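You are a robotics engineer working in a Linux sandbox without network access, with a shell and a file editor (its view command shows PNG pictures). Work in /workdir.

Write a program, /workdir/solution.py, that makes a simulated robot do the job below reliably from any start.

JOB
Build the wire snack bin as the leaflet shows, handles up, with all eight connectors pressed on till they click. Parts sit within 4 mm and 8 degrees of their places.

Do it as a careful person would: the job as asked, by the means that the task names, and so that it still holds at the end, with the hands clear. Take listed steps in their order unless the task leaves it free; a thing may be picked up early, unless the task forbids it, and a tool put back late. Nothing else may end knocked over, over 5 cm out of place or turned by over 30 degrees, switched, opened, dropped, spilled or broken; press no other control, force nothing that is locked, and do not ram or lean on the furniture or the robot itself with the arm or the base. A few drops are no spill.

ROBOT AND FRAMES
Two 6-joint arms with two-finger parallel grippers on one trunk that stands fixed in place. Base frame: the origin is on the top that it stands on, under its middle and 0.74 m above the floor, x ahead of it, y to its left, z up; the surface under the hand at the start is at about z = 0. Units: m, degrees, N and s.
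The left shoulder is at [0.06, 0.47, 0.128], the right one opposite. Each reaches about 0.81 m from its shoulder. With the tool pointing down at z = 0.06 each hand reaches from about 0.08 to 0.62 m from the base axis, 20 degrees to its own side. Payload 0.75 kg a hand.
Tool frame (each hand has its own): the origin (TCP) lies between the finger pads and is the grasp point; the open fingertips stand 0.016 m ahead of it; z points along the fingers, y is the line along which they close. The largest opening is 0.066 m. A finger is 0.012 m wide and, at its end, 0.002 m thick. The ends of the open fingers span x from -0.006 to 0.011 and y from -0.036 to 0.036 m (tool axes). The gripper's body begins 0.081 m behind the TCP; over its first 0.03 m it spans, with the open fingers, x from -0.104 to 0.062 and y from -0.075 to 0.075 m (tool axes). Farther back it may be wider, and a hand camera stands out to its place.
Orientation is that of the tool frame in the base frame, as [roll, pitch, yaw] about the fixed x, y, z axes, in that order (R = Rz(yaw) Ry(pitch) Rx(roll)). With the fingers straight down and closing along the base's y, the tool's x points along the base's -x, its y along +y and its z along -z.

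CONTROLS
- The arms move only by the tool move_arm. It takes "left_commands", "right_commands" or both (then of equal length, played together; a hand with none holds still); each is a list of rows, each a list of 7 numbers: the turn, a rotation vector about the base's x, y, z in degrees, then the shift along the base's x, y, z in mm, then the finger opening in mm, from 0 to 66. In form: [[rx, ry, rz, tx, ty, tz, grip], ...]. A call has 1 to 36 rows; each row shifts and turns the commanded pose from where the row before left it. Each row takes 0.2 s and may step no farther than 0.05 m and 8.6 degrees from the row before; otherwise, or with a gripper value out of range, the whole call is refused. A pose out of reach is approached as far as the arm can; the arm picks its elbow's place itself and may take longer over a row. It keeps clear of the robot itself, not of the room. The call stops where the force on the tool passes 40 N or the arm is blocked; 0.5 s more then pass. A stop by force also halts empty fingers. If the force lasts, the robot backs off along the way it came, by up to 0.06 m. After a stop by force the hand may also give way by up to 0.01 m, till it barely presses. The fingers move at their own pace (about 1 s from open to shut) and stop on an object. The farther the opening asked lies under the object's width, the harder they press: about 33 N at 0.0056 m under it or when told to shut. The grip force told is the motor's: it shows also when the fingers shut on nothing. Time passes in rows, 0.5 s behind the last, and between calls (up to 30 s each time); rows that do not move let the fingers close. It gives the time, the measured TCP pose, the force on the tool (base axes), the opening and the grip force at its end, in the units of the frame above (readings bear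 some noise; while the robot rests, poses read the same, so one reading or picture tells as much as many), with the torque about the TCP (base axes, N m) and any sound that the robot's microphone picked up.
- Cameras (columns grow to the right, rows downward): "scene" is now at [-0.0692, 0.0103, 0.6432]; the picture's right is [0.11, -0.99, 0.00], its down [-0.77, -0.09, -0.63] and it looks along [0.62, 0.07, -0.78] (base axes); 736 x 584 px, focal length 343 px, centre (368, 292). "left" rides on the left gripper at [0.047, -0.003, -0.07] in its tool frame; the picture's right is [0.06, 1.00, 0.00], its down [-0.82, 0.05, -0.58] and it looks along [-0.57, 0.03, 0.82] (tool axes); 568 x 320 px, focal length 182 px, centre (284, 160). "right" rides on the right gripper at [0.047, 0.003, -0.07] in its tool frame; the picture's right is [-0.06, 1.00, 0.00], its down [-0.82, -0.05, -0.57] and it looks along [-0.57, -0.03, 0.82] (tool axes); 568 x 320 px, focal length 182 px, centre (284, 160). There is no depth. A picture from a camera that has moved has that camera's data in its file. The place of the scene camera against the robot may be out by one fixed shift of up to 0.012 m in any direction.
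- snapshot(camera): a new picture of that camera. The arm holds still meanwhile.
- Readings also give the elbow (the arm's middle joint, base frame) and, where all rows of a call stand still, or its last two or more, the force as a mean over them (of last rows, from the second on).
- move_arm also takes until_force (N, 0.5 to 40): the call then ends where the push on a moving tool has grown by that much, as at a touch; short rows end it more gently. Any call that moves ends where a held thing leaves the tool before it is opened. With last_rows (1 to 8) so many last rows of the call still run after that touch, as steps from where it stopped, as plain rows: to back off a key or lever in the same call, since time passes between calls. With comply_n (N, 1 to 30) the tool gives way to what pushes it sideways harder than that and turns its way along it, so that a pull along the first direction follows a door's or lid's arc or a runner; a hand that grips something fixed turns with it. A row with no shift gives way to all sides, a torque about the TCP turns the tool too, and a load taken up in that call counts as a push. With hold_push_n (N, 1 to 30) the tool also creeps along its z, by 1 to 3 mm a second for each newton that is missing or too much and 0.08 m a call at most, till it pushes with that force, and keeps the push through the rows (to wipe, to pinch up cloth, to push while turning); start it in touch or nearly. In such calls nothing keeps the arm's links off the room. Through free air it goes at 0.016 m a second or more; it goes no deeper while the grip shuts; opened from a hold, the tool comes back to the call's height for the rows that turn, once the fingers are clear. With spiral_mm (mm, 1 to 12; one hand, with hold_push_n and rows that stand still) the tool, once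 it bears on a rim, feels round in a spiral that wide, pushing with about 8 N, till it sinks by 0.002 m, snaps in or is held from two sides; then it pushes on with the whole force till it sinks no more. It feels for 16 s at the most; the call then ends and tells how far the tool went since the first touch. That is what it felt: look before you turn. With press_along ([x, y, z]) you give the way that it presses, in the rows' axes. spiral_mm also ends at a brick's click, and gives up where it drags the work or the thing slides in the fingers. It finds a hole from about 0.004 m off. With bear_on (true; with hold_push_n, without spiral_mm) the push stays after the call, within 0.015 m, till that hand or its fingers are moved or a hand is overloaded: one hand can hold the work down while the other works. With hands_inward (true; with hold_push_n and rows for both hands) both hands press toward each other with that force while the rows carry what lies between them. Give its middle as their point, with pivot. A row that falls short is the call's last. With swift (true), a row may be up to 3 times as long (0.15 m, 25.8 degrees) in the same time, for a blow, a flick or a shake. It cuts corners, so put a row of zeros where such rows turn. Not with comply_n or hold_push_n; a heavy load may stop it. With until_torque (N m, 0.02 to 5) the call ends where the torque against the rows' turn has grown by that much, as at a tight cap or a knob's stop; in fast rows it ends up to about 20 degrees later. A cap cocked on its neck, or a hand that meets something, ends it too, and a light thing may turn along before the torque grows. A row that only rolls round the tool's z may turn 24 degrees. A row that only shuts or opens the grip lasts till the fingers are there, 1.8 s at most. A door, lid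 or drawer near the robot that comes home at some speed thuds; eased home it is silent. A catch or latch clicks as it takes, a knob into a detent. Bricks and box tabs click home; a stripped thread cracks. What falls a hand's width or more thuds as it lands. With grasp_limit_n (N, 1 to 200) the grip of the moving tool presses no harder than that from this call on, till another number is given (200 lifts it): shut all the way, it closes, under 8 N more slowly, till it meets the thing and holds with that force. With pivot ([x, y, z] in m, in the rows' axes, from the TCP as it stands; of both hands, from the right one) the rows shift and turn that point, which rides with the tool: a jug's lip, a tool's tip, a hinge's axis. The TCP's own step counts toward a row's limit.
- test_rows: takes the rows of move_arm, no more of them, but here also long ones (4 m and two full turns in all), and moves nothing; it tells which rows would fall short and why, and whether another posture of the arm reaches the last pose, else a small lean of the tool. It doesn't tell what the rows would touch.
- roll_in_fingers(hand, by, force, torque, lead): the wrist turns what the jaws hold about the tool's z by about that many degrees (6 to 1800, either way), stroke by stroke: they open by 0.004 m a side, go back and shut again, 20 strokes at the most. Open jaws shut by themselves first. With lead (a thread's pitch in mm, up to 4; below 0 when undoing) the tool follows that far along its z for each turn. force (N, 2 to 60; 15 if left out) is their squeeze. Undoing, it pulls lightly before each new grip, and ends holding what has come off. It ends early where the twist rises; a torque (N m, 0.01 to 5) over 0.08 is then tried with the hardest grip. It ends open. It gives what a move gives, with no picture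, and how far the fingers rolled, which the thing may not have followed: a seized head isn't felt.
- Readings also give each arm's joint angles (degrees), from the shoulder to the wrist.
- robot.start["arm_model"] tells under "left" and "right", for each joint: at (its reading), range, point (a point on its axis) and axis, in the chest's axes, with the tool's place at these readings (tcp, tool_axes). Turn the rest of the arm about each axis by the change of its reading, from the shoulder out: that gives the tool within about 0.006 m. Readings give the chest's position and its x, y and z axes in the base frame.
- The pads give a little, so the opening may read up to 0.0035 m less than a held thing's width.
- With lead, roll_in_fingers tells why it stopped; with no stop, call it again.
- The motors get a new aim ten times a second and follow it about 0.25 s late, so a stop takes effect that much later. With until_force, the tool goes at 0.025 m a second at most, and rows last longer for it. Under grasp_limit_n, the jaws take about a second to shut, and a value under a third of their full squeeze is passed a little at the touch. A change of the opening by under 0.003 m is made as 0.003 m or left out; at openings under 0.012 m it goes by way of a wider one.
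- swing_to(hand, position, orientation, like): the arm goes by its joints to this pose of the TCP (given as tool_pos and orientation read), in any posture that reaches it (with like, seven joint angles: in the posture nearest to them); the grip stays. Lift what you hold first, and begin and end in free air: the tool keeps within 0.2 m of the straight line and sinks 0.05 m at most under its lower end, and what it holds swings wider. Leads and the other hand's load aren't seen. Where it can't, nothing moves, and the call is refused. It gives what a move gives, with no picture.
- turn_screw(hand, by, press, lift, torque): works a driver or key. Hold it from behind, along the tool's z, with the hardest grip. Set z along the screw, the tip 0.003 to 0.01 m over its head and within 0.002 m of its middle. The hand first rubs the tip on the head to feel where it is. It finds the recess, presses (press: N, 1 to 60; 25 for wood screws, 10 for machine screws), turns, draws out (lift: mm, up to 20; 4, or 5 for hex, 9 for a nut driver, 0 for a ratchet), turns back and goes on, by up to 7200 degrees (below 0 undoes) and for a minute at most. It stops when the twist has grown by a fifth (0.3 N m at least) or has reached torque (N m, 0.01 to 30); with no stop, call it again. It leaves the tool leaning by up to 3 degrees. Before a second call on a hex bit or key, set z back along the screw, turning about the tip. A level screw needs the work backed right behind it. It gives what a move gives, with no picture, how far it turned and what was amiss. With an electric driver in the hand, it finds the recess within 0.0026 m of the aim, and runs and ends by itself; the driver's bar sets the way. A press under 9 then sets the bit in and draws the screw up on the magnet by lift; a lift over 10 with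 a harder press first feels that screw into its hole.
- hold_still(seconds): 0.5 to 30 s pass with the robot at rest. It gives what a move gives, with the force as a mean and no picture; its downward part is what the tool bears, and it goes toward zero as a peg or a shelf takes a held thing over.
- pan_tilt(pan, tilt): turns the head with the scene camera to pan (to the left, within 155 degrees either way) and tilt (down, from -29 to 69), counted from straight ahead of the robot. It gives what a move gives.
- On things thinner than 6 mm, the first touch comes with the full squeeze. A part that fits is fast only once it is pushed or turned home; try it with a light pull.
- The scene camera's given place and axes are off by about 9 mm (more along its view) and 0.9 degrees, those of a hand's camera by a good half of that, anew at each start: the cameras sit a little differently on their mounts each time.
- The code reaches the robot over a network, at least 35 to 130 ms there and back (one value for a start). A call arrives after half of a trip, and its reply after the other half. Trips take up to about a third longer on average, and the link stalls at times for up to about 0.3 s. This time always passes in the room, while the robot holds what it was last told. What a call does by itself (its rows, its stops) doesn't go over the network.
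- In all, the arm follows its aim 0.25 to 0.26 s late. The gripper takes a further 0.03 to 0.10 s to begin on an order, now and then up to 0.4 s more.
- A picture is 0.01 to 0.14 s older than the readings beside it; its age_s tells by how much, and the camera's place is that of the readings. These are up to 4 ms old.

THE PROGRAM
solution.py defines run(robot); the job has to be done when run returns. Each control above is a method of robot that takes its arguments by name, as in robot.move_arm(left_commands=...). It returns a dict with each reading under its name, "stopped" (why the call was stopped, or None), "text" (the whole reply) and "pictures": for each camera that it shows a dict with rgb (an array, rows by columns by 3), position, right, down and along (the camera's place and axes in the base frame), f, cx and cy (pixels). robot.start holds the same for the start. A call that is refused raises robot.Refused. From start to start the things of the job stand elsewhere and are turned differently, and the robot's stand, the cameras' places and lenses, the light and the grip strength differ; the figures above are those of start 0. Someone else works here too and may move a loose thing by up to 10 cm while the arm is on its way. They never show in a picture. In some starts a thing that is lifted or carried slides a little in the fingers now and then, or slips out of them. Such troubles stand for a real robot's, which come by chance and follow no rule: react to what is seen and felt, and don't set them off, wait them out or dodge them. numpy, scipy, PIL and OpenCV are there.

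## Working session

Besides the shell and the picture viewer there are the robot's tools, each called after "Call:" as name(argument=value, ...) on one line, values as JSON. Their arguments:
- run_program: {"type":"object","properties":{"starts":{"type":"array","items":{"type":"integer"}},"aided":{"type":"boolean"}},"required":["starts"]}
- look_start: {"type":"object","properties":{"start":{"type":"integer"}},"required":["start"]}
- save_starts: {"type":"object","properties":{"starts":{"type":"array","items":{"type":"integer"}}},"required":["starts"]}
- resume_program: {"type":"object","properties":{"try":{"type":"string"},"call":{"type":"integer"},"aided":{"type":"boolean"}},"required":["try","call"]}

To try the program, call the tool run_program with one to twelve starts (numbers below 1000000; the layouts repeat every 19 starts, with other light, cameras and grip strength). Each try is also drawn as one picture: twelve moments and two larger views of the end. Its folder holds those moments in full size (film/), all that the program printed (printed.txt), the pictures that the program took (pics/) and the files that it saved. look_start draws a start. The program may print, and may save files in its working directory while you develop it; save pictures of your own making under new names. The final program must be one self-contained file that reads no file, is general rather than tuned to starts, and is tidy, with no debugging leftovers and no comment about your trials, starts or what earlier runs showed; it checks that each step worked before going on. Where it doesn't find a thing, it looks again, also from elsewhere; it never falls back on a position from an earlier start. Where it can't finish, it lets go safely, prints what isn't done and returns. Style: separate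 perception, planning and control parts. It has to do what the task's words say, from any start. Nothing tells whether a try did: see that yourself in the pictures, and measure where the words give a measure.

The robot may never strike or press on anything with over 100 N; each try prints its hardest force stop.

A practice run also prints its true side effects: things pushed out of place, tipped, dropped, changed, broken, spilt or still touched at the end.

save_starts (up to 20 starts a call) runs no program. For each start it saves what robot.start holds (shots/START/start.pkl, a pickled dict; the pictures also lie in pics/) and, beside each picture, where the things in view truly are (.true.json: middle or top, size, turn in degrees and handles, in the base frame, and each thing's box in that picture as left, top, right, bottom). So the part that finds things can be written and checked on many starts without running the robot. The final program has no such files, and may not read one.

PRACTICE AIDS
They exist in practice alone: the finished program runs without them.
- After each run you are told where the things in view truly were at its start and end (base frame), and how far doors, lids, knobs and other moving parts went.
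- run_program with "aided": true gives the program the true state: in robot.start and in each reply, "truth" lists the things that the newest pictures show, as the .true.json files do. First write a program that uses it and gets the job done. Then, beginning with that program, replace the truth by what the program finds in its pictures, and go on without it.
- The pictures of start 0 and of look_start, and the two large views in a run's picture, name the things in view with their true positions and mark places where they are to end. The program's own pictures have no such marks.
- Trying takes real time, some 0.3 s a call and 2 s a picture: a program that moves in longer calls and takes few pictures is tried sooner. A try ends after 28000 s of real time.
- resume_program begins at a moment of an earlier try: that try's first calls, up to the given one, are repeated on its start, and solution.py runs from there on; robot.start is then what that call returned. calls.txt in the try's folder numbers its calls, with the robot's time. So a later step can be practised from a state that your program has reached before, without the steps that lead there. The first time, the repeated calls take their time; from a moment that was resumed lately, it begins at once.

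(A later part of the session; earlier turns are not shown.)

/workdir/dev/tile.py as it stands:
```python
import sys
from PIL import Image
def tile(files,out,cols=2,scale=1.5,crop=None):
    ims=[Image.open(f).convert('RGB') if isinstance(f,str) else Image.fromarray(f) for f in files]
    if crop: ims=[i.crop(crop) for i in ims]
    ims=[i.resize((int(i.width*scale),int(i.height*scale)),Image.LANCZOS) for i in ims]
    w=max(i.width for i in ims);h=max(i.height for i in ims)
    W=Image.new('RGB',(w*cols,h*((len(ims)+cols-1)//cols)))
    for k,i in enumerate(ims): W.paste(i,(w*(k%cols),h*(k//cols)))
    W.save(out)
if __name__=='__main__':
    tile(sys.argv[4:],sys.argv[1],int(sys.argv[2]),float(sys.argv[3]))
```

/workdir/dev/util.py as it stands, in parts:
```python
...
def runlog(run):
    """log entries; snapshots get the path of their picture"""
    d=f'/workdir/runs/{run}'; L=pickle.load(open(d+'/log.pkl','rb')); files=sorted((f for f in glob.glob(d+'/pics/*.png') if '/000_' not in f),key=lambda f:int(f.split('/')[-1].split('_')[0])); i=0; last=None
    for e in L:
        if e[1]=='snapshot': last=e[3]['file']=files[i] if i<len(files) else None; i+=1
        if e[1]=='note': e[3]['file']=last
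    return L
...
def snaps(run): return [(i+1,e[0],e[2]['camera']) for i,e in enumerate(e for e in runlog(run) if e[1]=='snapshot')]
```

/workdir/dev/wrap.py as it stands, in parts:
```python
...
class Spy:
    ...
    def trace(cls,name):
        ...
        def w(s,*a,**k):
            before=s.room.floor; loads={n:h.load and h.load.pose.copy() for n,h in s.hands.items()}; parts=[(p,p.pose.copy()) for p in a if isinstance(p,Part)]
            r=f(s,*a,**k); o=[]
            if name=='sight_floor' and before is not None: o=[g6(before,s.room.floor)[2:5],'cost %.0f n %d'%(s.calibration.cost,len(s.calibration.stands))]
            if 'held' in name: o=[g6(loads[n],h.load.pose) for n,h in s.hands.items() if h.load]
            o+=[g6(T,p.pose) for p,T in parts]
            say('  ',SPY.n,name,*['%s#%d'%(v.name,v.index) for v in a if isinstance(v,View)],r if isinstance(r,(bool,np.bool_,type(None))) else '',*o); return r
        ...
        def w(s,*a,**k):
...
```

View /workdir/runs/013_start21/film.png

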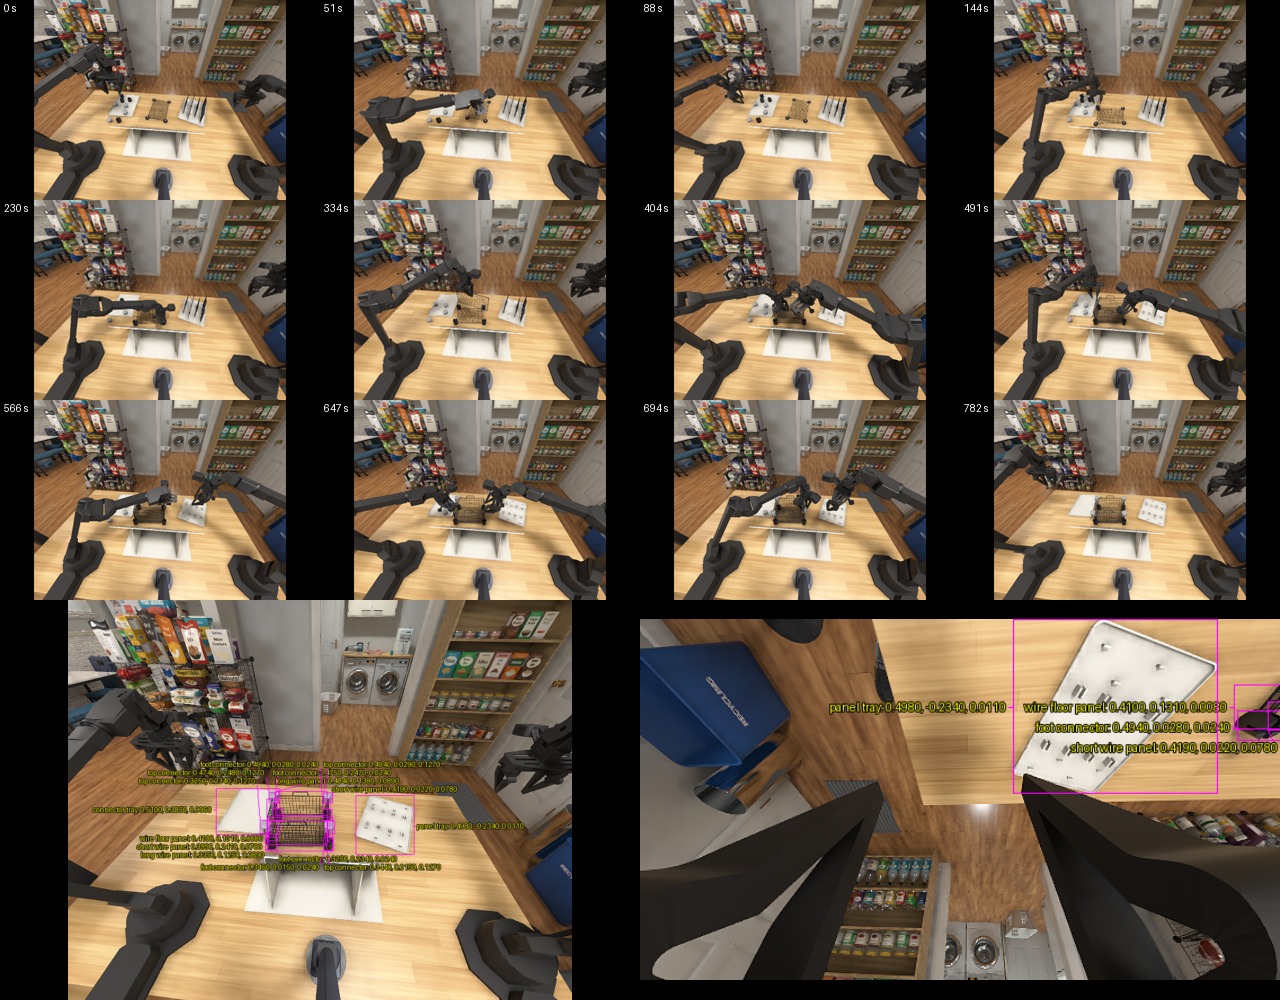

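```bash
cd /workdir && cat dev/util.py | head -60; python - <<'P'
import sys,pickle; sys.path.insert(0,'dev')
from util import *
L=runlog('013_start19') if 'runlog' in dir() else None
P
ls runs/013_start19 | head -30; ls runs/013_start19/pics | sed -n 66,82p
```

```text
import sys,json,pickle,glob,time; sys.path.insert(0,'/workdir/dev')
from lib import *
from tile import tile
np.set_printoptions(precision=2,suppress=True,linewidth=200)
import lib; lib._get_spy=lambda:None
def pic(path):
    d=json.load(open(path[:-4]+'.json')); d['rgb']=cv2.imread(path)[...,::-1].copy(); return d
def draw(v,pts,s=2,img=None,col=(0,255,0),r=6):
    if img is None: img=cv2.resize(v.rgb.astype('uint8'),None,fx=s,fy=s,interpolation=cv2.INTER_CUBIC)
    uv,z=v.project(np.asarray(pts)[:,:3])
    for u in (uv[z>0.01]+.5)*s-.5:
        if abs(u).max()<1e4: cv2.circle(img,(int(round(u[0]*8)),int(round(u[1]*8))),r,col,-1,cv2.LINE_AA,3)
    return img
def shp(v,shape,T): return carried(T,shape((v.eye-T[:3,3])@T[:3,:3]))
def things(n): return json.load(open(f'/workdir/shots/{n}/pics/000_scene.true.json'))['things']
def g6(A,B): return gap(A,B)/np.r_[[DEG]*3,[.001]*3]
def runlog(run):
    """log entries; snapshots get the path of their picture"""
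    d=f'/workdir/runs/{run}'; L=pickle.load(open(d+'/log.pkl','rb')); files=sorted((f for f in glob.glob(d+'/pics/*.png') if '/000_' not in f),key=lambda f:int(f.split('/')[-1].split('_')[0])); i=0; last=None
    for e in L:
        if e[1]=='snapshot': last=e[3]['file']=files[i] if i<len(files) else None; i+=1
        if e[1]=='note': e[3]['file']=last
    return L
def notes(L,tag): return [e[3] for e in L if e[1]=='note' and e[2]==tag]
def overlay(run,idx,s=2,by=None,crop=None):
    """picture number idx (1-based, order of snapshots) with the logged matches"""
    L=runlog(run); f=[e[3]['file'] for e in L if e[1]=='snapshot'][idx-1]
    img=cv2.resize(cv2.imread(f)[...,::-1],None,fx=s,fy=s,interpolation=cv2.INTER_CUBIC); txt=[]
    for e in L:
        if e[1]=='match' and e[2]==idx and (by is None or e[3]['by'] in by):
            col=(0,255,0) if e[3]['share']>.7 else (255,255,0) if e[3]['share']>.5 else (255,0,0)
            for u in (e[3]['uv']+.5)*s-.5: cv2.circle(img,(int(round(u[0]*8)),int(round(u[1]*8))),6,col,-1,cv2.LINE_AA,3)
            txt.append('%s %.2f'%(e[3]['by'][-9:],e[3]['share']))
    if crop: img=img[crop[1]*s:crop[3]*s,crop[0]*s:crop[2]*s].copy()
    cv2.putText(img,'#%d '%idx+' '.join(txt)[:110],(4,14),0,.45,(0,255,255),1)
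    return img
def view_of(run,idx,L=None):
    L=L or runlog(run); f=[e[3]['file'] for e in L if e[1]=='snapshot'][idx-1]
    d=[e[3] for e in L if e[1]=='view' and e[2]==idx][-1]; v=View(pic(f),d['name']); v.camera=d['camera']; v.info=d; v.index=idx
    if v.name!='scene': hide_fingers(v,v.camera@inv(d['mount'][v.name]),d['width'][v.name])
    return v
def joint_log(run,side):
    st=pickle.load(open(f'/workdir/runs/{run}/start.pkl','rb')); A=Arm(st,side); aim=A.read_joints(st); T=A.chain(aim)[0]; out=[]
    for e in runlog(run):
        if e[1]=='move_arm' and side+'_commands' in e[2]:
            for r in e[2][side+'_commands']: T=nudged(T,np.r_[np.array(r[:3])*DEG,np.array(r[3:6])/1000])
            q=A.read_joints(e[3])
            if e[3]['stopped']: T=A.chain(q)[0]
            out.append((e[0],A.solve(T,q)[0],q,np.array(e[3][side+'_ft_force']),len(e[2][side+'_commands'])))
    return out
def last_overlay(run,idx,s=2,crop=None,by=None):
    L=runlog(run); f=[e[3]['file'] for e in L if e[1]=='snapshot'][idx-1]
    img=cv2.resize(cv2.imread(f)[...,::-1],None,fx=s,fy=s,interpolation=cv2.INTER_CUBIC)
    es=[e for e in L if e[1]=='match' and e[2]==idx and (by is None or e[3]['by'] in by)]
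    if es:
        for u in (es[-1][3]['uv']+.5)*s-.5: cv2.circle(img,(int(round(u[0]*8)),int(round(u[1]*8))),6,(0,255,0),-1,cv2.LINE_AA,3)
    if crop: img=img[crop[1]*s:crop[3]*s,crop[0]*s:crop[2]*s].copy()
    cv2.putText(img,'#%d '%idx+(' %.2f'%es[-1][3]['share'] if es else ''),(4,14),0,.45,(0,255,255),1); return img
def snaps(run): return [(i+1,e[0],e[2]['camera']) for i,e in enumerate(e for e in runlog(run) if e[1]=='snapshot')]
calls.txt
ck_127.pkl
ck_154.pkl
ck_195.pkl
ck_216.pkl
ck_243.pkl
ck_264.pkl
ck_285.pkl
ck_306.pkl
ck_327.pkl
ck_348.pkl
ck_369.pkl
ck_41.pkl
ck_70.pkl
film
film.png
log.pkl
pics
printed.txt
solution.py
start.pkl
trace.txt
165_left.png
184_left.json
184_left.png
186_left.json
186_left.png
189_left.json
189_left.png
191_left.json
191_left.png
195_left.json
195_left.png
207_scene.json
207_scene.png
209_right.json
209_right.png
211_right.json
211_right.png
```

```bash
cd /workdir && python - <<'P'
import sys,pickle; sys.path.insert(0,'dev')
from util import *
r='013_start19'
L=runlog(r)
for e in L:
    if e[0] in(171,172,173) and e[1]=='move_arm':
        print(e[0],len(e[2]['left_commands']),{k:e[3][k] for k in('time','left_tool_pos','left_orientation','left_width','stopped')},e[3].get('heard'))
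        if e[0]==172:
            print(np.cumsum(np.array(e[2]['left_commands'])[:,3:6],0)[::3].round(0).tolist()); print(e[3]['text'][:300]); print([t for t in e[3].get('truth',[]) if 'foot' in t['name']])
S=[s for s in snaps(r) if s[1]>172][:8]; print(S)
for e in L:
    if e[0]==176 and e[1]=='snapshot': print([t for t in e[3]['truth'] if 'foot' in t['name']])
ims=[cv2.imread([e[3]['file'] for e in L if e[1]=='snapshot'][i-1]) for i in (36,)]
cv2.imwrite('/tmp/a.png',cv2.resize(ims[0][150:400,170:570],None,fx=3,fy=3,interpolation=cv2.INTER_CUBIC))
P
```

```text
171 5 {'time': 260.8, 'left_tool_pos': [0.5306, 0.3802, 0.0865], 'left_orientation': [180.0, 20.7, -65.0], 'left_width': 0.035, 'stopped': None} None
172 25 {'time': 266.3, 'left_tool_pos': [0.5423, 0.1174, 0.0818], 'left_orientation': [-179.2, 19.0, 178.2], 'left_width': 0.0, 'stopped': 'stopped in row 25 (left hand): the held thing left the tool; the commanded pose is now the measured one'} None
[[1.0, 0.0, 27.0], [-4.0, 1.0, 80.0], [5.0, -25.0, 47.0], [14.0, -64.0, 31.0], [20.0, -105.0, 17.0], [23.0, -147.0, 3.0], [21.0, -191.0, -9.0], [15.0, -235.0, -21.0], [8.0, -265.0, -28.0]]
time: 266.3
left_tool_pos: [0.5423, 0.1174, 0.0818]
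left_orientation: [-179.2, 19.0, 178.2]
left_ft_force: [1.0, -0.7, 1.4]
left_torque: [0.09, 0.07, 0.01]
left_width: 0.0
left_grip_force: 21.4
left_joint angles: [39.8, 42.3, 0.0, 55.2, -11.8, 67.3, 40.9]
left_elbow: [0.2491, 0.312, 0.3101]
right_to
[{'name': 'foot connector', 'centre': [0.53, 0.263, 0.024], 'size': [0.036, 0.036, 0.035], 'yaw': 92.0, 'tilt': 2, 'foot_top_z': [0.006, 0.042]}, {'name': 'foot connector', 'centre': [0.311, 0.249, 0.024], 'size': [0.036, 0.036, 0.035], 'yaw': -85.0, 'tilt': 1, 'foot_top_z': [0.006, 0.042]}, {'name': 'foot connector', 'centre': [0.592, 0.157, 0.018], 'size': [0.036, 0.036, 0.035], 'yaw': 105.0, 'tilt': 90, 'foot_top_z': [-0.003, 0.039]}, {'name': 'foot connector', 'centre': [0.32, 0.1, 0.024], 'size': [0.036, 0.036, 0.035], 'yaw': -177.0, 'tilt': 1, 'foot_top_z': [0.006, 0.042]}]
173 1 {'time': 267.7, 'left_tool_pos': [0.5418, 0.118, 0.081], 'left_orientation': [-179.5, 18.9, 178.1], 'left_width': 0.0485, 'stopped': None} None
[(36, 176, 'scene'), (37, 178, 'right'), (38, 180, 'right'), (39, 183, 'left'), (40, 185, 'left'), (41, 187, 'left'), (42, 189, 'left'), (43, 191, 'left')]
[{'name': 'foot connector', 'centre': [0.53, 0.263, 0.024], 'size': [0.036, 0.036, 0.035], 'yaw': 92.0, 'tilt': 2, 'foot_top_z': [0.006, 0.042]}, {'name': 'foot connector', 'centre': [0.311, 0.249, 0.024], 'size': [0.036, 0.036, 0.035], 'yaw': -85.0, 'tilt': 1, 'foot_top_z': [0.006, 0.042]}, {'name': 'foot connector', 'centre': [0.592, 0.159, 0.018], 'size': [0.036, 0.036, 0.035], 'yaw': 106.0, 'tilt': 90, 'foot_top_z': [-0.004, 0.04]}, {'name': 'foot connector', 'centre': [0.32, 0.1, 0.024], 'size': [0.036, 0.036, 0.035], 'yaw': -177.0, 'tilt': 1, 'foot_top_z': [0.006, 0.042]}]
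```

View /tmp/a.png

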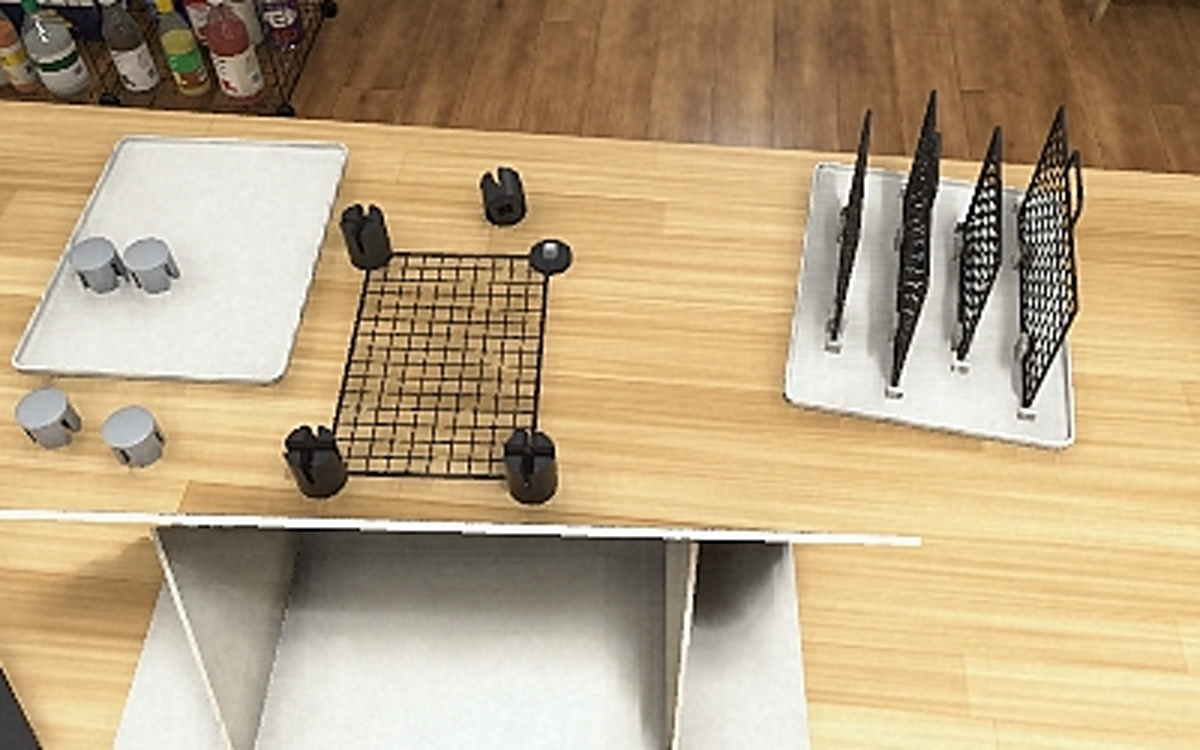

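```bash
cd /workdir && cat > dev/brief.sh <<'P'
#!/bin/bash
# one-screen digest of a try
grep -v '^      ' runs/$1/trace.txt | python -c "
import sys,re
out=[]
for l in sys.stdin:
    l=l.rstrip(); w=l.split()
    if not w: continue
    if 'TROUBLE' in l:
        if not out or 'TROUBLE' not in out[-1]: out.append('\n   '+l.strip()[:110]+'\n')
    elif w[0]=='!':
        out.append('<%s>'%('snap' if 'heard: snap' in l and len(l)<30 else l.strip()[2:90]))
    elif len(w)>1 and w[1].startswith('sight_'):
        if ' False' in l: out.append('-'+w[1][6:]+(w[2] if '#' in w[2] else ''))
    elif len(w)>1 and w[1] in('fit_connector','fit_panel','drag_floor','clear_hands','right_connector','raise_panel'): out.append('\n%s %s %s:'%(w[0],w[1][:4] if w[1][:3]!='fit' else w[2],w[4] if w[1][:3]=='fit' else ''))
    elif len(w)>1 and w[1] in('line_up','tamp','straighten','find_connectors','find_panels','find_floor','put_back','take','press'): out.append(w[1])
    elif w[0]=='BIN': last=l
print(' '.join(out)); print(last if 'last' in dir() else '')
"
P
chmod +x dev/brief.sh; for s in 21 22 23; do echo == $s; dev/brief.sh 013_start$s; done
```

```text
== 21
find_panels find_connectors 
41 foot 1: take line_up -floorleft#22 -held_connectorleft#22 press <snap> 
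70 drag : take find_floor 
85 drag : 
85 foot 2: take line_up -floorleft#27 press <snap> 
118 foot 3: take line_up press tamp press -connectorleft#31 take press <snap> 
181 foot 0: take line_up -floorleft#34 press <snap> 
206 long 0: take take line_up 
249 long 2: take take line_up -floorleft#49 
292 short 1: take take line_up -floorleft#61 
337 short 3: take take line_up 
385 top 1: take line_up -floorleft#74 press <snap> 
418 top 2: take line_up -floorleft#84 press <snap> 
459 top 3: take line_up -floorright#86 -floorleft#88 press <snap> 
492 top 0: take line_up -floorleft#92 press tamp press <snap> 
543 clea :
   BIN [-0.2 -6.  -0.7] f[-110 -76 24 y1 t0] f[-110 75 24 y-2 t0] f[110 -75 24 y2 t0] f[110 75 24 y1 t0] l[-1 -75 89 y0 t0] l[-1 74 89 y0 t0] s[-111 -1 78 y0 t0] s[109 -1 78 y0 t0] t[-110 -76 127 y1 t0] t[-111 74 127 y-1 t0] t[109 75 127 y1 t0] t[110 -76 127 y0 t0]
== 22
find_panels find_connectors 
41 foot 1: take line_up <snap> press 
68 drag : take find_floor 
83 drag : take find_floor 
98 drag : 
98 foot 2: take line_up press <snap> 
130 foot 3: take line_up press <snap> 
157 foot 0: take line_up press tamp press take press tamp press -connectorleft#37 take press <246 heard: snap | stopped in row 3 (left hand): the held thing left the tool; the comman> 
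250 long 2: take take line_up 
299 long 0: take take line_up -floorleft#58 
343 short 1: take take line_up 
391 short 3: take take line_up 
437 top 1: take line_up <447 left hand out of reach, approached as far as the arm can: row 10 (row 10: joint 5 at> line_up press <snap> 
484 top 2: take line_up -floorleft#87 press <snap> 
515 top 3: take line_up press <snap> 
547 top 0: take line_up -floorleft#95 press tamp press <snap> 
596 clea :
   BIN [ 0.3 -6.3  3.7] f[-110 -75 24 y0 t0] f[-110 75 24 y-1 t1] f[109 -75 24 y0 t0] f[109 74 24 y-1 t3] l[-1 -78 89 y0 t2] l[-1 74 90 y0 t1] s[-111 -1 78 y0 t0] s[109 -1 78 y0 t0] t[-111 -79 127 y1 t2] t[-111 74 128 y0 t1] t[109 -79 127 y-1 t2] t[109 73 128 y0 t1]
== 23
find_panels find_connectors 
43 foot 0: take line_up press tamp press -connectorleft#23 take press <snap> 
100 drag : take find_floor 
115 drag : 
115 foot 3: take line_up press <snap> 
139 foot 1: take line_up press <snap> 
166 foot 2: take line_up -floorleft#34 -held_connectorleft#34 press tamp press -connectorleft#35 take press tamp press -connectorleft#36 take press <snap> 
259 long 0:
   BIN [  5.5 -35.3  23. ] f[-109 -74 25 y1 t4] f[-109 76 24 y-1 t2] f[110 -75 25 y2 t1] f[111 75 24 y-1 t1]
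```

```bash
cd /workdir && cat src/50_planning.py
```

```text
# ---------------------------------------------------------------------------
# Planning
# ---------------------------------------------------------------------------

PARKED = np.array([0, -10, 85, 0, 100, 0]) * DEG


def block(T, size, rounding=0.0):
    """An obstacle standing on the pose T: a box whose upright edges may be rounded."""
    return T @ shift(z=size[2] / 2), np.array(size) / 2 - [rounding, rounding, 0], rounding


def part_blocks(kind, T):
    if kind.slots:
        return [block(T, (kind.length, kind.length, kind.height), RADIUS)]
    handle = [block(T, (0.07, 2 * WIRE, kind.height + kind.handle))] if kind.handle else []
    return [block(T, (kind.length, 2 * WIRE, kind.height))] + handle


def part_balls(kind, T):
    if kind.slots:
        points, radius = np.array([[0, 0, kind.height / 2]]), RADIUS + 0.004
    else:
        along = np.linspace(-0.5, 0.5, 9) * (kind.length - 0.012)
        points, radius = grid(along, 0, np.linspace(0.006, kind.height - 0.006, 5)), 0.007
        points = np.vstack([points, grid(span(0.026, 0.013), 0, kind.height + kind.handle - 0.006)])
    return np.c_[place(T, points), np.full(len(points), radius)]


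def hand_balls(opening, load=None):
    """The hand, and the part that it holds (posed in the tool frame), as balls."""
    rows = [*both_fingers(FINGER_BALLS, opening), BODY_BALLS + [0, 0, 0, 0.003]]
    return np.vstack(rows + ([part_balls(load.kind, load.pose)] if load else []))


def arm_balls(arm, q, hand):
    """Centres (for each posture) and radii of the balls of a hand and of its arm."""
    root, elbow, wrist = np.moveaxis(arm.chain(q)[1][..., 1:4, :], -2, 0)
    links = [elbow + share * (wrist - elbow) for share in (0, 0.2, 0.4, 0.6, 0.8)]
    links += [root + share * (elbow - root) for share in (0.4, 0.7)]
    return (np.concatenate([place(arm.tool(q), hand[:, :3]), np.stack(links, -2)], -2),
            np.r_[hand[:, 3], np.full(len(links), 0.045)])


@dataclass
class Obstacles:
    blocks: list
    balls: tuple = (np.zeros((0, 3)), np.zeros(0))  # of the other arm
    table: bool = True

    def clearance(self, centres, radii):
        """For each set of balls, how far the nearest is from any obstacle (up to 6 cm)."""
        least = np.minimum(centres[..., 2] - radii if self.table else np.inf,
                           np.full(centres.shape[:-1], 0.06))
        radii = np.broadcast_to(radii, least.shape)
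        for T, half, rounding in self.blocks:
            near = norm(centres - T[:3, 3]) - radii < norm(half) + rounding + 0.06
            out = abs((centres[near] - T[:3, 3]) @ T[:3, :3]) - half
            beside = norm(np.maximum(out[:, :2], 0)) + np.minimum(out[:, :2].max(1), 0) - rounding
            distance = (np.hypot(np.maximum(beside, 0), np.maximum(out[:, 2], 0))
                        + np.minimum(np.maximum(beside, out[:, 2]), 0))
            least[near] = np.minimum(least[near], distance - radii[near])
        if len(self.balls[1]):
            apart = cdist(centres.reshape(-1, 3), self.balls[0]) - self.balls[1]
            least = np.minimum(least, apart.min(1).reshape(least.shape) - radii)
        return least.min(-1)


class Room:
    """What is known of the table. Built parts are posed in the frame of the floor panel."""

    def __init__(self):
        self.floor = self.leaflet = self.tray = self.rack = None
        self.rack_known = False
        self.touched = False  # the bin, since the floor panel was last seen
        self.loose = []
        self.built = {}

    def fitted(self, kind):
        return [seat[1] for seat in self.built if seat[0] is kind]

    def bare_seats(self):
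        """The seats that are still empty, in the leaflet's order."""
        return [(kind, index) for kind, indices in STEPS for index in indices
                if (kind, index) not in self.built]

    def missing(self, kind):
        """How many parts of a kind are neither fitted nor known to lie anywhere."""
        return (sum(seat[0] is kind for seat in self.bare_seats())
                - sum(part.kind is kind for part in self.loose))

    def walls_at(self, corner):
        return [self.built[(LONG, SHORT)[wall % 2], wall] for wall in (corner, (corner - 1) % 4)]

    def free_spots(self):
        """Places in and around the connector tray where a loose connector may stand."""
        spots = grid(np.arange(-0.34, 0.18, 0.003), span(0.26, 0.003), 0) + self.tray[:3, 3]
        spots[:, 2] = TRAY_FLOOR * (abs(place(inv(self.tray), spots)[:, :2]) < np.array(TRAY[:2]) / 2).all(1)
        taken = Obstacles(self.fixtures()[1:2] + self.bin(self.floor)[:1], table=False)
        return spots[taken.clearance(spots[:, None], np.zeros(1)) > 0.01]

    def fixtures(self):
        board = self.leaflet @ pose(turn(1, -LEAFLET_LEAN), (LEAFLET[0] / 2, 0, 0))
        return [block(board @ shift(x=-0.06), (0.12, LEAFLET[1], LEAFLET[2] / np.cos(LEAFLET_LEAN))),
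                block(self.leaflet, (*LEAFLET[:2], 0.01)), block(self.tray, (*TRAY[:2], 0.008)),
                block(self.rack, (*TRAY[:2], 0.022 if self.rack_known else 0.145))]

    def around_bin(self, skip=()):
        return self.fixtures() + [b for part in self.loose if part not in skip
                                  for b in part_blocks(part.kind, part.pose)]

    def bin(self, floor, skip=()):
        blocks = [block(floor, (*2 * (STUDS[0, :2] + RADIUS), DISC_HEIGHT), RADIUS)]
        blocks += [block(floor @ shift(*stud), (0.01, 0.01, STUD_HEIGHT)) for stud in STUDS]
        return blocks + [b for part in self.built.values() if part not in skip
                         for b in part_blocks(part.kind, floor @ part.pose)]

    def blocks(self, skip=()):
        return self.around_bin(skip) + self.bin(self.floor, skip)


def strain(arm, poses, hand, obstacles, least=0.002, roomy=0.012):
    """Joint angles for tool poses, and a cost that grows near obstacles and joint limits."""
    q, room = arm.joints(poses)
    cost = np.full(room.shape, np.inf)
    reached = room > 3 * DEG
    if reached.any():
        clear = obstacles.clearance(*arm_balls(arm, q[reached], hand))
        cost[reached] = np.where(clear < least, np.inf,
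                                 3 * np.clip(1 - clear / roomy, 0, 1) ** 2
                                 + 3 * np.clip(1 - room[reached] / (25 * DEG), 0, 1) ** 2)
    return q, cost


def route(arm, start, goal, hand, obstacles, margin=0.02):
    """Postures to pass through, straight in joint space, or None."""
    ends = obstacles.clearance(*arm_balls(arm, np.array([start, goal]), hand))

    def asides(q):
        raised, room = arm.joints(pose(t=np.outer([0.04, 0.08, 0.14], UP)) @ arm.tool(q), q)
        drawn = q - np.outer([12, 25, 40], [0, DEG, 0, 0, 0, 0])
        return [q, *raised[room > 3 * DEG], *drawn, np.r_[q[0], PARKED[1:]]]

    def stepped(vias):
        legs = [np.linspace(a, b, 2 + int(abs(b - a).max() / (2 * DEG)))
                for a, b in zip([start] + vias, vias + [goal])]
        return np.vstack(legs)

    options = [[a, b] for a, b in product(asides(start), asides(goal))]
    options.sort(key=lambda vias: abs(np.diff([start, *vias, goal], axis=0)).max(1).sum())
    for vias in options:
        path = stepped(vias)
        centres, radii = arm_balls(arm, path, hand)
        gone = np.r_[0, np.cumsum(norm(np.diff(centres[:, 0], axis=0)))]
        needed = np.minimum(margin, np.minimum(ends[0] + 0.2 * gone,
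                                               ends[1] + 0.2 * (gone[-1] - gone)) - 0.002)
        if (obstacles.clearance(centres, radii) >= needed).all():
            return [q for q in vias if q is not start and q is not goal] + [goal]
    return None


def bearing(arm, points):
    out = points - arm.shoulder
    return np.arctan2(out[..., 1], out[..., 0])


def viewpoints(arm, target, distances, rolls):
    """Tool poses whose camera has the target just past the fingertips, and their lines of sight."""
    heading, tilt, roll, distance = grid(bearing(arm, target) + span(90, 15) * DEG,
                                         np.arange(-20, 71, 10) * DEG, rolls, distances).T
    R = pointing(heading, tilt) @ turn(2, roll)
    mount = arm.mount()
    sights = distance[:, None] * (R @ mount[:3, :3] @ np.array([0, -0.29, 0.957]))
    return pose(R, target - sights - R @ mount[:3, 3]), sights


@dataclass
class Wish:
    """From where a picture is best taken."""
    distances: tuple
    steepness: tuple  # least and most degrees below the level
    rolls: tuple = (0,)
    face: np.ndarray = None  # the normal of a panel that should be seen squarely


def fresh_view(arm, target, wish, hand, obstacles, taken):
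    """A posture for a picture of the target that differs from the postures already taken."""
    farthest = max(wish.distances)
    poses, sights = viewpoints(arm, target, [*wish.distances, *farthest + np.array([0.05, 0.1, 0.18])],
                               wish.rolls)
    down = np.arcsin(-sights[:, 2] / norm(sights)) / DEG
    poses, sights, down = (values[down > 15] for values in (poses, sights, down))
    q, cost = strain(arm, poses, hand, obstacles, 0.04, 0.06)
    cost += (0.2 * (abs(q[:, 3]) + abs(q[:, 5])) - 2 * np.sin(down * DEG)
             + 50 * np.maximum(norm(sights) - farthest, 0) + 0.3 * abs(down - down.clip(*wish.steepness)))
    if wish.face is not None:
        cost -= 12 * np.minimum(abs(sights @ wish.face) / norm(sights), 0.65)
    if taken:
        weights = [3, 2, 2, 1, 1, 0.5]
        cost -= 3 * np.minimum(cdist(q * weights, np.array(taken) * weights).min(1), 1.5)
    return q[cost.argmin()] if np.isfinite(cost).any() else None


def connector_grips(kind, step=7.5):
    """Tool poses in a connector's frame, and how little each is liked."""
    heading, tilt, back = grid(np.arange(0, 360, step) * DEG, np.arange(12, 61, 8) * DEG,
                               [0, 0.005]).T
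    grips = (pose(pointing(heading, tilt), (kind.height - 0.009) * UP)
             @ pose(t=np.outer(back, -UP)) @ shift(x=-0.002))
    return grips, abs(tilt / DEG - 18) / 20 + 60 * back + 0.3 * np.sin(2 * heading) ** 2


def twist(q):
    """Pressing with a rolled forearm loads its weakest joint."""
    return 0.5 * abs(np.sin(q[..., 3]))


def plan_connector(arm, parts, seat, room, other):
    """The loose connector to fetch for a seat and the grip on it; None if none works."""
    kind = parts[0].kind
    grips, cost = connector_grips(kind)
    seated = (seat @ kind.turns)[:, None] @ grips
    hand = hand_balls(kind.opening)
    obstacles = Obstacles(room.blocks(), other)
    q, placing = strain(arm, seated, hand_balls(0.042), obstacles, roomy=0.006)
    placing += twist(q) + strain(arm, shift(z=0.035) @ seated, hand, obstacles)[1]
    cost = cost + placing.min(0)
    usable = np.flatnonzero(np.isfinite(cost))
    best, choice = np.inf, None
    for part in parts if len(usable) else ():
        obstacles = Obstacles(room.blocks([part]), other)
        held = part.pose @ grips[usable]
        total = cost[usable] + sum(share * strain(arm, T, hand, obstacles)[1] for share, T in (
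            (1.0, held), (0.3, held @ kind.backed), (0.3, shift(z=0.05) @ held)))
        if total.min() < best:
            best, choice = total.min(), (part, grips[usable[total.argmin()]])
    return choice


def easiest_turn(arm, load, seat, obstacles):
    """Of the turns in which a held part fits a seat, the one that suits the arm; None if none does."""
    q, room = arm.joints(seat @ load.kind.turns @ inv(load.pose))
    clear = obstacles.clearance(*arm_balls(arm, q, hand_balls(load.kind.opening - 0.008)))
    ease = np.minimum(room / (25 * DEG), (clear + 0.003) / 0.012)
    if ease.max() < 0:
        return None
    return load.kind.turns[np.argmax(np.where(ease < 0, -np.inf, np.minimum(ease, 1) - 0.3 * twist(q)))]


def hover_of(kind):
    """In the frame of a seat: where its part waits. A short wall slides in from outside."""
    return shift(0, 0.022 * (kind is SHORT), 0.04)


def panel_grips(kind, alongs, heading, tilts):
    """Tool poses on a panel's top edge, in the panel's frame."""
    along, tilt = grid(alongs, tilts * DEG).T
    return pose(pointing(heading, tilt), grid(along, 0, kind.height - 0.012))


def placing_grips(kind):
    """The left hand's grips on a panel, and how little each is liked."""
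    grips = panel_grips(kind, np.linspace(0, kind.length / 2 - 0.02, 4), np.pi, np.arange(10, 60, 8))
    return grips, 25 * grips[:, 0, 3] + np.maximum(np.pi - lean_of(grips) - 25 * DEG, 0) / (30 * DEG)


@dataclass
class Relay:
    """How a panel gets from the rack into the left hand."""
    part: Part
    station: np.ndarray  # the panel's pose when it changes hands
    grips: dict  # of each hand, in the panel's frame


def panel_strain(arm, panels, grips, obstacles):
    """For each pose of a panel and each grip on it, the cost of coming in and holding it."""
    held, hand = panels[:, None] @ grips, hand_balls(LONG.opening)
    q, cost = strain(arm, held, hand, obstacles, 0.006, 0.03)
    return cost + 0.5 * twist(q) + 0.5 * strain(arm, held @ LONG.backed, hand, obstacles, 0.006, 0.03)[1]


def plan_panel(giver, taker, parts, seat, room):
    """The relay for one of the loose panels, or None."""
    kind = parts[0].kind
    gives = panel_grips(kind, [0.014 - kind.length / 2], 0, np.arange(20, 66, 7.5))
    takes, dislike = placing_grips(kind)
    hand, everything = hand_balls(kind.opening), Obstacles(room.blocks())
    hovering = (seat @ hover_of(kind) @ kind.turns)[:, None] @ takes
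    placing = (panel_strain(taker, seat @ kind.turns, takes, everything) + dislike
               + 0.5 * strain(taker, hovering, hand, everything)[1])
    picking = np.vstack([panel_strain(giver, part.pose @ kind.turns, gives,
                                      Obstacles(room.blocks([part]))) for part in parts])
    x, y, yaw, z = grid([0.36, 0.42, 0.48], [-0.08, -0.02, 0.04, 0.1], np.arange(60, 121, 15) * DEG,
                        [0.17, 0.21]).T
    stations, balls = flat(x, y, yaw, z), part_balls(kind, np.eye(4))
    stations = stations[everything.clearance(place(stations, balls[:, :3]), balls[:, 3]) > 0.025]
    apart = np.array([np.minimum(*(Obstacles([], (place(give, hand[:, :3]), hand[:, 3]), False)
                                   .clearance(place(T, hand[:, :3]), hand[:, 3])
                                   for T in (takes, takes @ kind.backed))) for give in gives])
    total = ((0.5 * panel_strain(giver, stations, gives, everything) + picking.min(0))[:, :, None]
             + (0.5 * panel_strain(taker, stations, takes, everything) + placing.min(0))[:, None]
             + np.where(apart < 0.015, np.inf, 40 * np.maximum(0.04 - apart, 0)))
    if not np.isfinite(total).any():
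        return None
    station, give, take = np.unravel_index(total.argmin(), total.shape)
    part, spin = divmod(picking[:, give].argmin(), 2)
    parts[part].pose = parts[part].pose @ kind.turns[spin]
    return Relay(parts[part], stations[station], {giver.side: gives[give], taker.side: takes[take]})


def centred(kind, held):
    """A part's pose in the tool frame once the pads have pushed it, and laid a panel flat, between them."""
    normal = np.sign(held[1, 1]) * held[:3, 1]
    T = held.copy() if kind.slots else pose(rotation(np.cross(normal, [0, 1, 0]))) @ held
    T[1, 3] = 0
    return T


def stands_in_feet(wall):
    """Whether both lower corners of a wall are down in the slots."""
    corners = place(wall.pose, grid([-0.5, 0.5], 0, 0) * wall.kind.length)
    return corners[:, 2].max() < wall.kind.seat + 0.007


def top_entry(room, corner):
    """Where a top connector best meets two walls as they stand; its centre post has to miss both."""
    seat = seat_of(TOP, corner)
    entry = seat.copy()
    for wall in room.walls_at(corner):
        outward = -(inv(wall.pose) @ seat @ shift(z=TOP.engaged))[1, 3]
        entry[:2, 3] += wall.pose[:2, 1] * max(outward, 0.5 * outward)
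    return entry


def footprint(floors):
    points = np.vstack([np.linspace(STUDS[i - 1], STUDS[i], 7)[1:] for i in range(4)])
    return place(floors, points + 0.005 * UP), np.full(len(points), RADIUS)


def grips_on(kind, coarse=False):
    """The left hand's grips on a part as it sits in the bin, and how little each is liked."""
    if not kind.slots:
        grips, dislike = placing_grips(kind)
        return np.vstack(kind.turns[:, None] @ grips), np.tile(dislike, 2)
    grips, dislike = connector_grips(kind, 45 if coarse else 7.5)
    rows = np.arange(len(grips)).reshape(-1, 7, 2)
    rows = rows[1::2, 1:, 1] if coarse and kind is TOP else rows[:, 1::2, 0] if coarse else rows[..., 0]
    return grips[rows.ravel()], dislike[rows.ravel()]


@cache
def free_grips(kind, index):
    """Those of the coarse grips on a seated part that keep clear of the parts fitted before it."""
    grips, dislike = grips_on(kind, coarse=True)
    room = Room()
    for seat in takewhile(lambda seat: seat[0] is not kind, room.bare_seats()):
        room.built[seat] = Part(seat[0], seat_of(*seat))
    hand, tools = hand_balls(kind.opening - 0.006), seat_of(kind, index) @ grips
    clear = np.minimum(*(Obstacles(room.bin(np.eye(4))).clearance(place(T, hand[:, :3]), hand[:, 3])
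                         for T in (tools, tools @ kind.backed)))
    free = clear > (0.002 if kind.slots else 0.006)
    return grips[free], dislike[free]


def fitting_costs(arm, floors, room, seats):
    """How awkward each seat is for the arm to get at, with the floor panel at each of these poses."""
    leaflet, costs = Obstacles(room.fixtures()[:1]), []
    hand = np.array([[0, 0, -0.1, 0.05], [0, 0, -0.16, 0.043], [0, 0, -0.2, 0.048]])
    for kind, index in seats:
        grips, dislike = free_grips(kind, index)
        tools = (floors @ seat_of(kind, index))[:, None] @ grips
        cost = np.maximum(*(strain(arm, T @ tools, hand, leaflet, roomy=0.025)[1]
                            for T in (np.eye(4), shift(z=0.04))))
        costs.append(np.minimum((cost + dislike).min(1), 8))
    return np.array(costs)


def site_cost(arm, floors, room):
    """How awkward the rest of the job is, above all its next step, at each of these sites."""
    seats = room.bare_seats()
    costs = fitting_costs(arm, floors, room, seats)
    due = [kind is seats[0][0] for kind, _ in seats]
    return costs.max(0) + 0.2 * costs.sum(0) + costs[due].max(0)


def drag_grip(arm, way, room, other):
    """A fitted part that lies open, and a grip on it that can follow this way."""
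    uppers = [part for part in room.built.values() if part.kind is not FOOT]
    around, best, choice = Obstacles(room.around_bin(), other), 6, None
    for part in uppers or room.built.values():
        grips, dislike = grips_on(part.kind)
        hand = hand_balls(part.kind.opening)
        free = Obstacles(room.bin(np.eye(4), [part])[1:]).clearance(
            place(part.pose @ grips, hand[:, :3]), hand[:, 3]) > 0.005
        held = way[::5, None] @ part.pose @ grips
        q, costs = strain(arm, np.concatenate([held, held[[0, -1]] @ part.kind.backed]), hand, around,
                          0.005)
        smooth = abs(np.diff(q[:5], axis=0)).max((0, 2)) < 60 * DEG
        costs = np.where(free & smooth, dislike + costs.max(0), np.inf)
        if costs.min() < best:
            best, choice = costs.min(), (part, grips[costs.argmin()])
    return choice


def clear_way(around, start, move, extent, needed):
    """Poses of the floor panel along a move (x, y, yaw), or its first part, past all obstacles."""
    share = np.linspace(0, 1, 21)[:, None]
    for shifting, turning, bulge in (1, 1, 0), (2, 0.5, 0), (0.5, 2, 0), (1, 1, 0.16):
        whole, part = (flat(*(start + move * s ** [shifting, shifting, turning]
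                              + bulge * s * (1 - s) * [1, -1, 0]).T) for s in (share, extent * share))
        if around.clearance(*footprint(whole)).min() >= needed:
            return part
    return None


def plan_drag(arm, room, other):
    """A fitted part, a grip on it and the floor panel's way to a better site; None if there is none."""
    around = Obstacles(room.around_bin(), table=False)
    x, y, yaw = *room.floor[:2, 3], yaw_of(room.floor)
    moves = grid(span(0.18, 0.009), span(0.216, 0.009), span(105, 7.5) * DEG)
    moves = moves[x + moves[:, 0] > room.leaflet[0, 3] + 0.18]
    floors = flat(*(moves + [x, y, yaw]).T)
    clear = around.clearance(*footprint(floors))
    seats = np.array([seat_of(*seat)[:3, 3] for seat in room.bare_seats()])
    far = norm(place(floors, seats) - arm.shoulder).max(1) + np.where(clear < 0.008, np.inf, 0)
    rows = np.argsort(far)[:min(3300, np.isfinite(far).sum())]
    rows = np.r_[rows[:200], rows[200:900:3], rows[900::12]]
    moves = moves[rows]
    cost = (site_cost(arm, floors[rows], room) + 40 * np.maximum(0.02 - clear[rows], 0)
            + 0.1 * abs(moves[:, 2]))
    better = np.flatnonzero(cost < site_cost(arm, room.floor[None], room)[0] - 0.5)
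    needed = min(0.008, around.clearance(*footprint(room.floor[None]))[0] - 0.002)
    tries = Counter()  # for each turn, so that the search does not dwell on one that cannot be made
    for extent, k in product((1, 0.5), better[np.argsort(cost[better])]):
        if tries[extent, moves[k, 2]] < 4:
            way = clear_way(around, np.array([x, y, yaw]), moves[k], extent, needed)
            tries[extent, moves[k, 2]] += way is not None
            choice = way is not None and drag_grip(arm, way, room, other)
            if choice:
                return *choice, way
    return None
```

```bash
cd /workdir && awk '$1==250,$1==299' runs/013_start22/trace.txt | grep -v -e sight_floor -e checkpoint | cut -c1-200 | tail -32; echo ....; awk '$1==484,$1==547' runs/013_start22/trace.txt | grep -v -e sight_floor -e checkpoint | cut -c1-290
```

```text
250 fetch_panel long panel wall 380 cpu 23
   254 sight_panel True [-0.18  0.06 -0.34 -0.07 -0.5   0.09]
254 take right wall 388 cpu 23
259 lift right wall 393 cpu 23
260 hand_over right wall 396 cpu 23
   262 sight_held_panel True [-0.06  0.28  0.35 -0.15  0.06  1.21]
263 take left wall 412 cpu 24
268 let_go right wall 421 cpu 24
271 bring_in 2 wall 431 cpu 24
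271 line_up 2 wall 431 cpu 24
   277 sight_held_panel True [-0.05 -0.46 -0.08 -2.1   0.13  5.65]
   282 sight_held_panel True [ 0.16  0.17 -0.29 -0.44 -0.5  -1.55]
282 sink left long panel wall 465 cpu 26
      283 [-0.11  0.19  0.28 -0.75  1.27 29.37] F [-2.4  1.1 -0.9] w 3.1
      284 [-0.41  0.21  0.16 -0.56 -0.43 27.73] F [ 1.2 -1.2  0.2] w 3.1
      285 [-0.43  0.23  0.09 -0.18  0.17 24.82] F [ 0.2 -0.5  0.6] w 3.1
      286 [-0.54  0.11  0.03  0.57 -0.58 23.01] F [ 0.7 -0.4  1.2] w 3.1
      287 [-0.17  0.44 -0.   -0.38  0.75 18.88] F [-0.5 -0.7  0.4] w 3.1
      288 [-0.23  0.48  0.01 -0.35  0.2  15.08] F [ 0.2 -0.4  0.2] w 3.1
      289 [-0.3   0.4   0.36 -0.03  0.4  10.85] F [ 0.6 -0.8  1. ] w 3.1
      290 [-0.25  0.39  0.39 -0.56  1.42  5.8 ] F [ 1.  -0.2  0.7] w 3.1
      291 [-0.37  0.4   0.35 -0.27  0.45  2.82] F [-0.2  0.   0.4] w 3.1
      292 [-0.44  0.09  0.13  0.98 -0.51  0.89] F [ 0.8 -2.5 11.4] w 3.1
      293 [-0.44  0.09  0.14  1.02 -0.49  0.84] F [ 0.2  0.  -1.7] w 3.1
293 let_go left wall 480 cpu 26
      294 [-0.47  0.08  0.13  1.   -0.65  0.94] F [-1.1 -0.6 -0.8] w 30.1
      295 [ -0.43   0.07  -0.38   3.   -31.97  65.15] F [-2.5  4.8 -1.3] w 30.1
295 check_wall long panel 2 wall 485 cpu 26
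   298 sight_wall True [-0.3  -0.01  0.03  0.2   0.38  0.85]
   BIN [ 0.6 -5.9  3.1] f[-110 -74 24 y0 t0] f[-110 77 24 y-2 t1] f[109 -75 24 y0 t1] f[110 74 25 y-1 t3] l[0 -74 89 y0 t0]
298 next_seat wall 488 cpu 27
299 fit_panel long panel 0 wall 492 cpu 27
....
484 fit_connector top connector 2 wall 889 cpu 41
484 fetch_connector top connector wall 889 cpu 41
   486 sight_connector left#84 True [-0.18  0.14 -0.59  0.25  0.   -0.12]
486 take left wall 894 cpu 41
491 lift left wall 901 cpu 41
492 bring_in 2 wall 903 cpu 41
492 line_up 2 wall 903 cpu 41
   497 sight_held_connector left#87 True [-0.46 -0.5   0.43  0.21  0.62 -2.09]
   497 sight_wall True [ 2.79 -0.07  0.05 -0.61 -0.23 -0.37]
   497 sight_wall True [-0.06 -0.3  -0.22  0.38  0.25  0.09]
497 sink left top connector wall 922 cpu 43
      entry [-4.94  0.62]
      498 [-0.42 -0.81  0.19 -3.96  0.14 39.49] F [ 4.  -0.4  0.7] w 34.7
      499 [-0.34 -0.71  0.23 -6.27  1.21 31.43] F [ 2.9 -1.5  0.4] w 34.7
      500 [-0.72 -1.2   0.31 -6.    1.45 28.06] F [ 3.2 -1.5  0.5] w 34.7
      501 [-0.77 -1.66  0.44 -5.9   2.23 23.87] F [ 3.5 -0.9  0.5] w 34.7
      502 [-0.84 -2.04  0.26 -5.92  1.27 23.63] F [ 3.1 -1.4  0.2] w 34.7
      503 [-0.84 -2.04  0.26 -5.96  1.26 23.62] F [-0.3 -0.6 -0.6] w 34.7
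      504 [-0.77 -2.32  0.16 -5.67  0.   23.95] F [ 2.5 -0.7  1.3] w 34.7
      505 [-0.81 -2.4   0.16 -5.66  0.03 24.16] F [ 2.3 -0.8  0.1] w 34.7
      506 [-0.07 -1.03  0.47 -6.45  1.12 14.45] F [-0.2 -0.6  1.3] w 34.7
      507 [ 0.19 -0.83  0.37 -3.6   1.31  9.  ] F [-0.3  0.2  1.6] w 34.7
      508 [ 0.06 -0.99  0.45 -0.64  0.95  5.46] F [ 0.  -0.6  2. ] w 34.7
      509 [-0.28 -1.07  0.42  0.34  0.58  4.17] F [-3.7  1.8  8.4] w 34.7
509 press left wall 942 cpu 43
   ! 510 heard: snap
      510 [-0.3  -0.78  0.23 -1.32  1.45  2.55] F [ 4.1 -1.4 21.3] w 34.7
      511 [-0.49 -0.84  0.39 -2.39  2.09  2.47] F [ 4.8 -1.5 25.5] w 34.7
      512 [-0.49 -1.17  0.39 -2.95  2.42  2.43] F [ 2.7 -2.3  5.2] w 34.7
512 let_go left wall 950 cpu 43
      513 [-0.55 -1.12  0.41 -3.12  2.24  2.33] F [0.6 0.2 0.9] w 47.7
      514 [ -0.63  -1.25   0.4  -13.2   11.85  43.53] F [ 1.1  0.1 -1.5] w 47.7
   BIN [ 0.1 -4.6  2.8] f[-109 -76 24 y1 t0] f[-110 74 24 y-1 t1] f[110 -75 24 y1 t1] f[110 75 25 y0 t2] l[-0 -76 89 y0 t1] l[-1 74 90 y0 t0] s[-110 -1 78 y0 t1] s[108 -0 78 y0 t2] t[-110 -77 127 y1 t1] t[-111 73 128 y0 t0]
514 next_seat wall 956 cpu 43
515 fit_connector top connector 3 wall 960 cpu 43
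515 fetch_connector top connector wall 960 cpu 43
   517 sight_connector left#88 True [-0.04  0.15 -0.06  0.45  0.19  0.3 ]
517 take left wall 967 cpu 43
522 lift left wall 972 cpu 44
523 bring_in 3 wall 975 cpu 44
523 line_up 3 wall 975 cpu 44
   529 sight_held_connector left#91 True [-0.07  0.69 -0.25 -0.2   0.21  1.03]
   529 sight_wall True [  0.48  -0.57   0.3   -0.4  -12.91   1.5 ]
   529 sight_wall True [-0.79  0.2  -0.35  0.85 -1.3   3.12]
529 sink left top connector wall 997 cpu 45
      entry [-4.87  2.38]
      530 [-0.03 -0.07 -0.15 -3.74  1.7  37.  ] F [ 2.6 -2.9  1.6] w 35.0
      531 [-0.27 -0.24  0.21 -3.72  3.3  31.59] F [ 1.6 -4.1  0.4] w 35.0
      532 [-0.5  -0.36  0.36 -4.11  2.4  29.4 ] F [ 3.2 -2.7  0.9] w 35.0
      533 [-0.45 -0.24  0.09 -5.56  2.87 24.77] F [ 3.1 -2.3  0.4] w 35.0
      534 [-0.6  -0.7  -0.08 -4.5   2.9  22.34] F [ 2.  -3.4  1.5] w 35.0
      535 [-0.97 -0.8  -0.34 -5.92  1.93 17.73] F [ 2.1 -2.9 -0.6] w 35.0
      536 [-1.15 -1.08 -0.4  -5.65  2.05 15.21] F [ 2.6 -5.6  1.3] w 35.0
      537 [-2.02 -1.6  -0.36 -2.67  1.53 12.33] F [ 1.5 -4.3  1. ] w 35.0
      538 [-0.34 -0.51 -0.06 -0.83  1.17  2.09] F [-2.   2.2 -0.3] w 35.0
      539 [-0.07 -0.31  0.19  0.6   1.17  1.92] F [-3.5  3.3  3.5] w 35.0
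      540 [-0.1  -0.28  0.28  0.53  1.06  1.81] F [-2.8  2.   7.8] w 35.0
540 press left wall 1025 cpu 45
      541 [-0.56 -0.19 -0.26 -2.84  1.22  0.92] F [ 1.2 -5.9 19.1] w 35.0
   ! 542 heard: snap
      542 [-0.55 -0.1  -0.74 -7.16  1.11 -1.11] F [ 4.2 -8.1 24.2] w 35.0
      543 [-0.65 -0.38 -0.81 -8.71  1.39 -1.36] F [ 4.9 -7.9 20.4] w 35.0
      544 [-0.77 -0.54 -0.81 -8.64  1.32 -1.44] F [ 1.7 -5.4  5.8] w 35.0
544 let_go left wall 1036 cpu 45
      545 [-0.65 -0.45 -0.8  -9.09  2.1  -2.34] F [ 1.8 -2.   0.8] w 48.0
      546 [ -0.84  -0.11  -0.98 -19.81  10.79  39.49] F [ 0.4  0.1 -2.3] w 48.0
   BIN [ 0.2 -4.4  2.8] f[-110 -76 24 y1 t0] f[-110 74 24 y-1 t1] f[110 -75 24 y1 t1] f[110 75 25 y0 t1] l[-1 -78 89 y0 t2] l[-1 74 90 y0 t0] s[-110 -1 78 y0 t1] s[109 -0 78 y0 t0] t[-111 -80 127 y1 t2] t[-111 73 128 y0 t0] t[109 -79 127 y-1 t2]
546 next_seat wall 1043 cpu 45
547 fit_connector top connector 0 wall 1046 cpu 45
```

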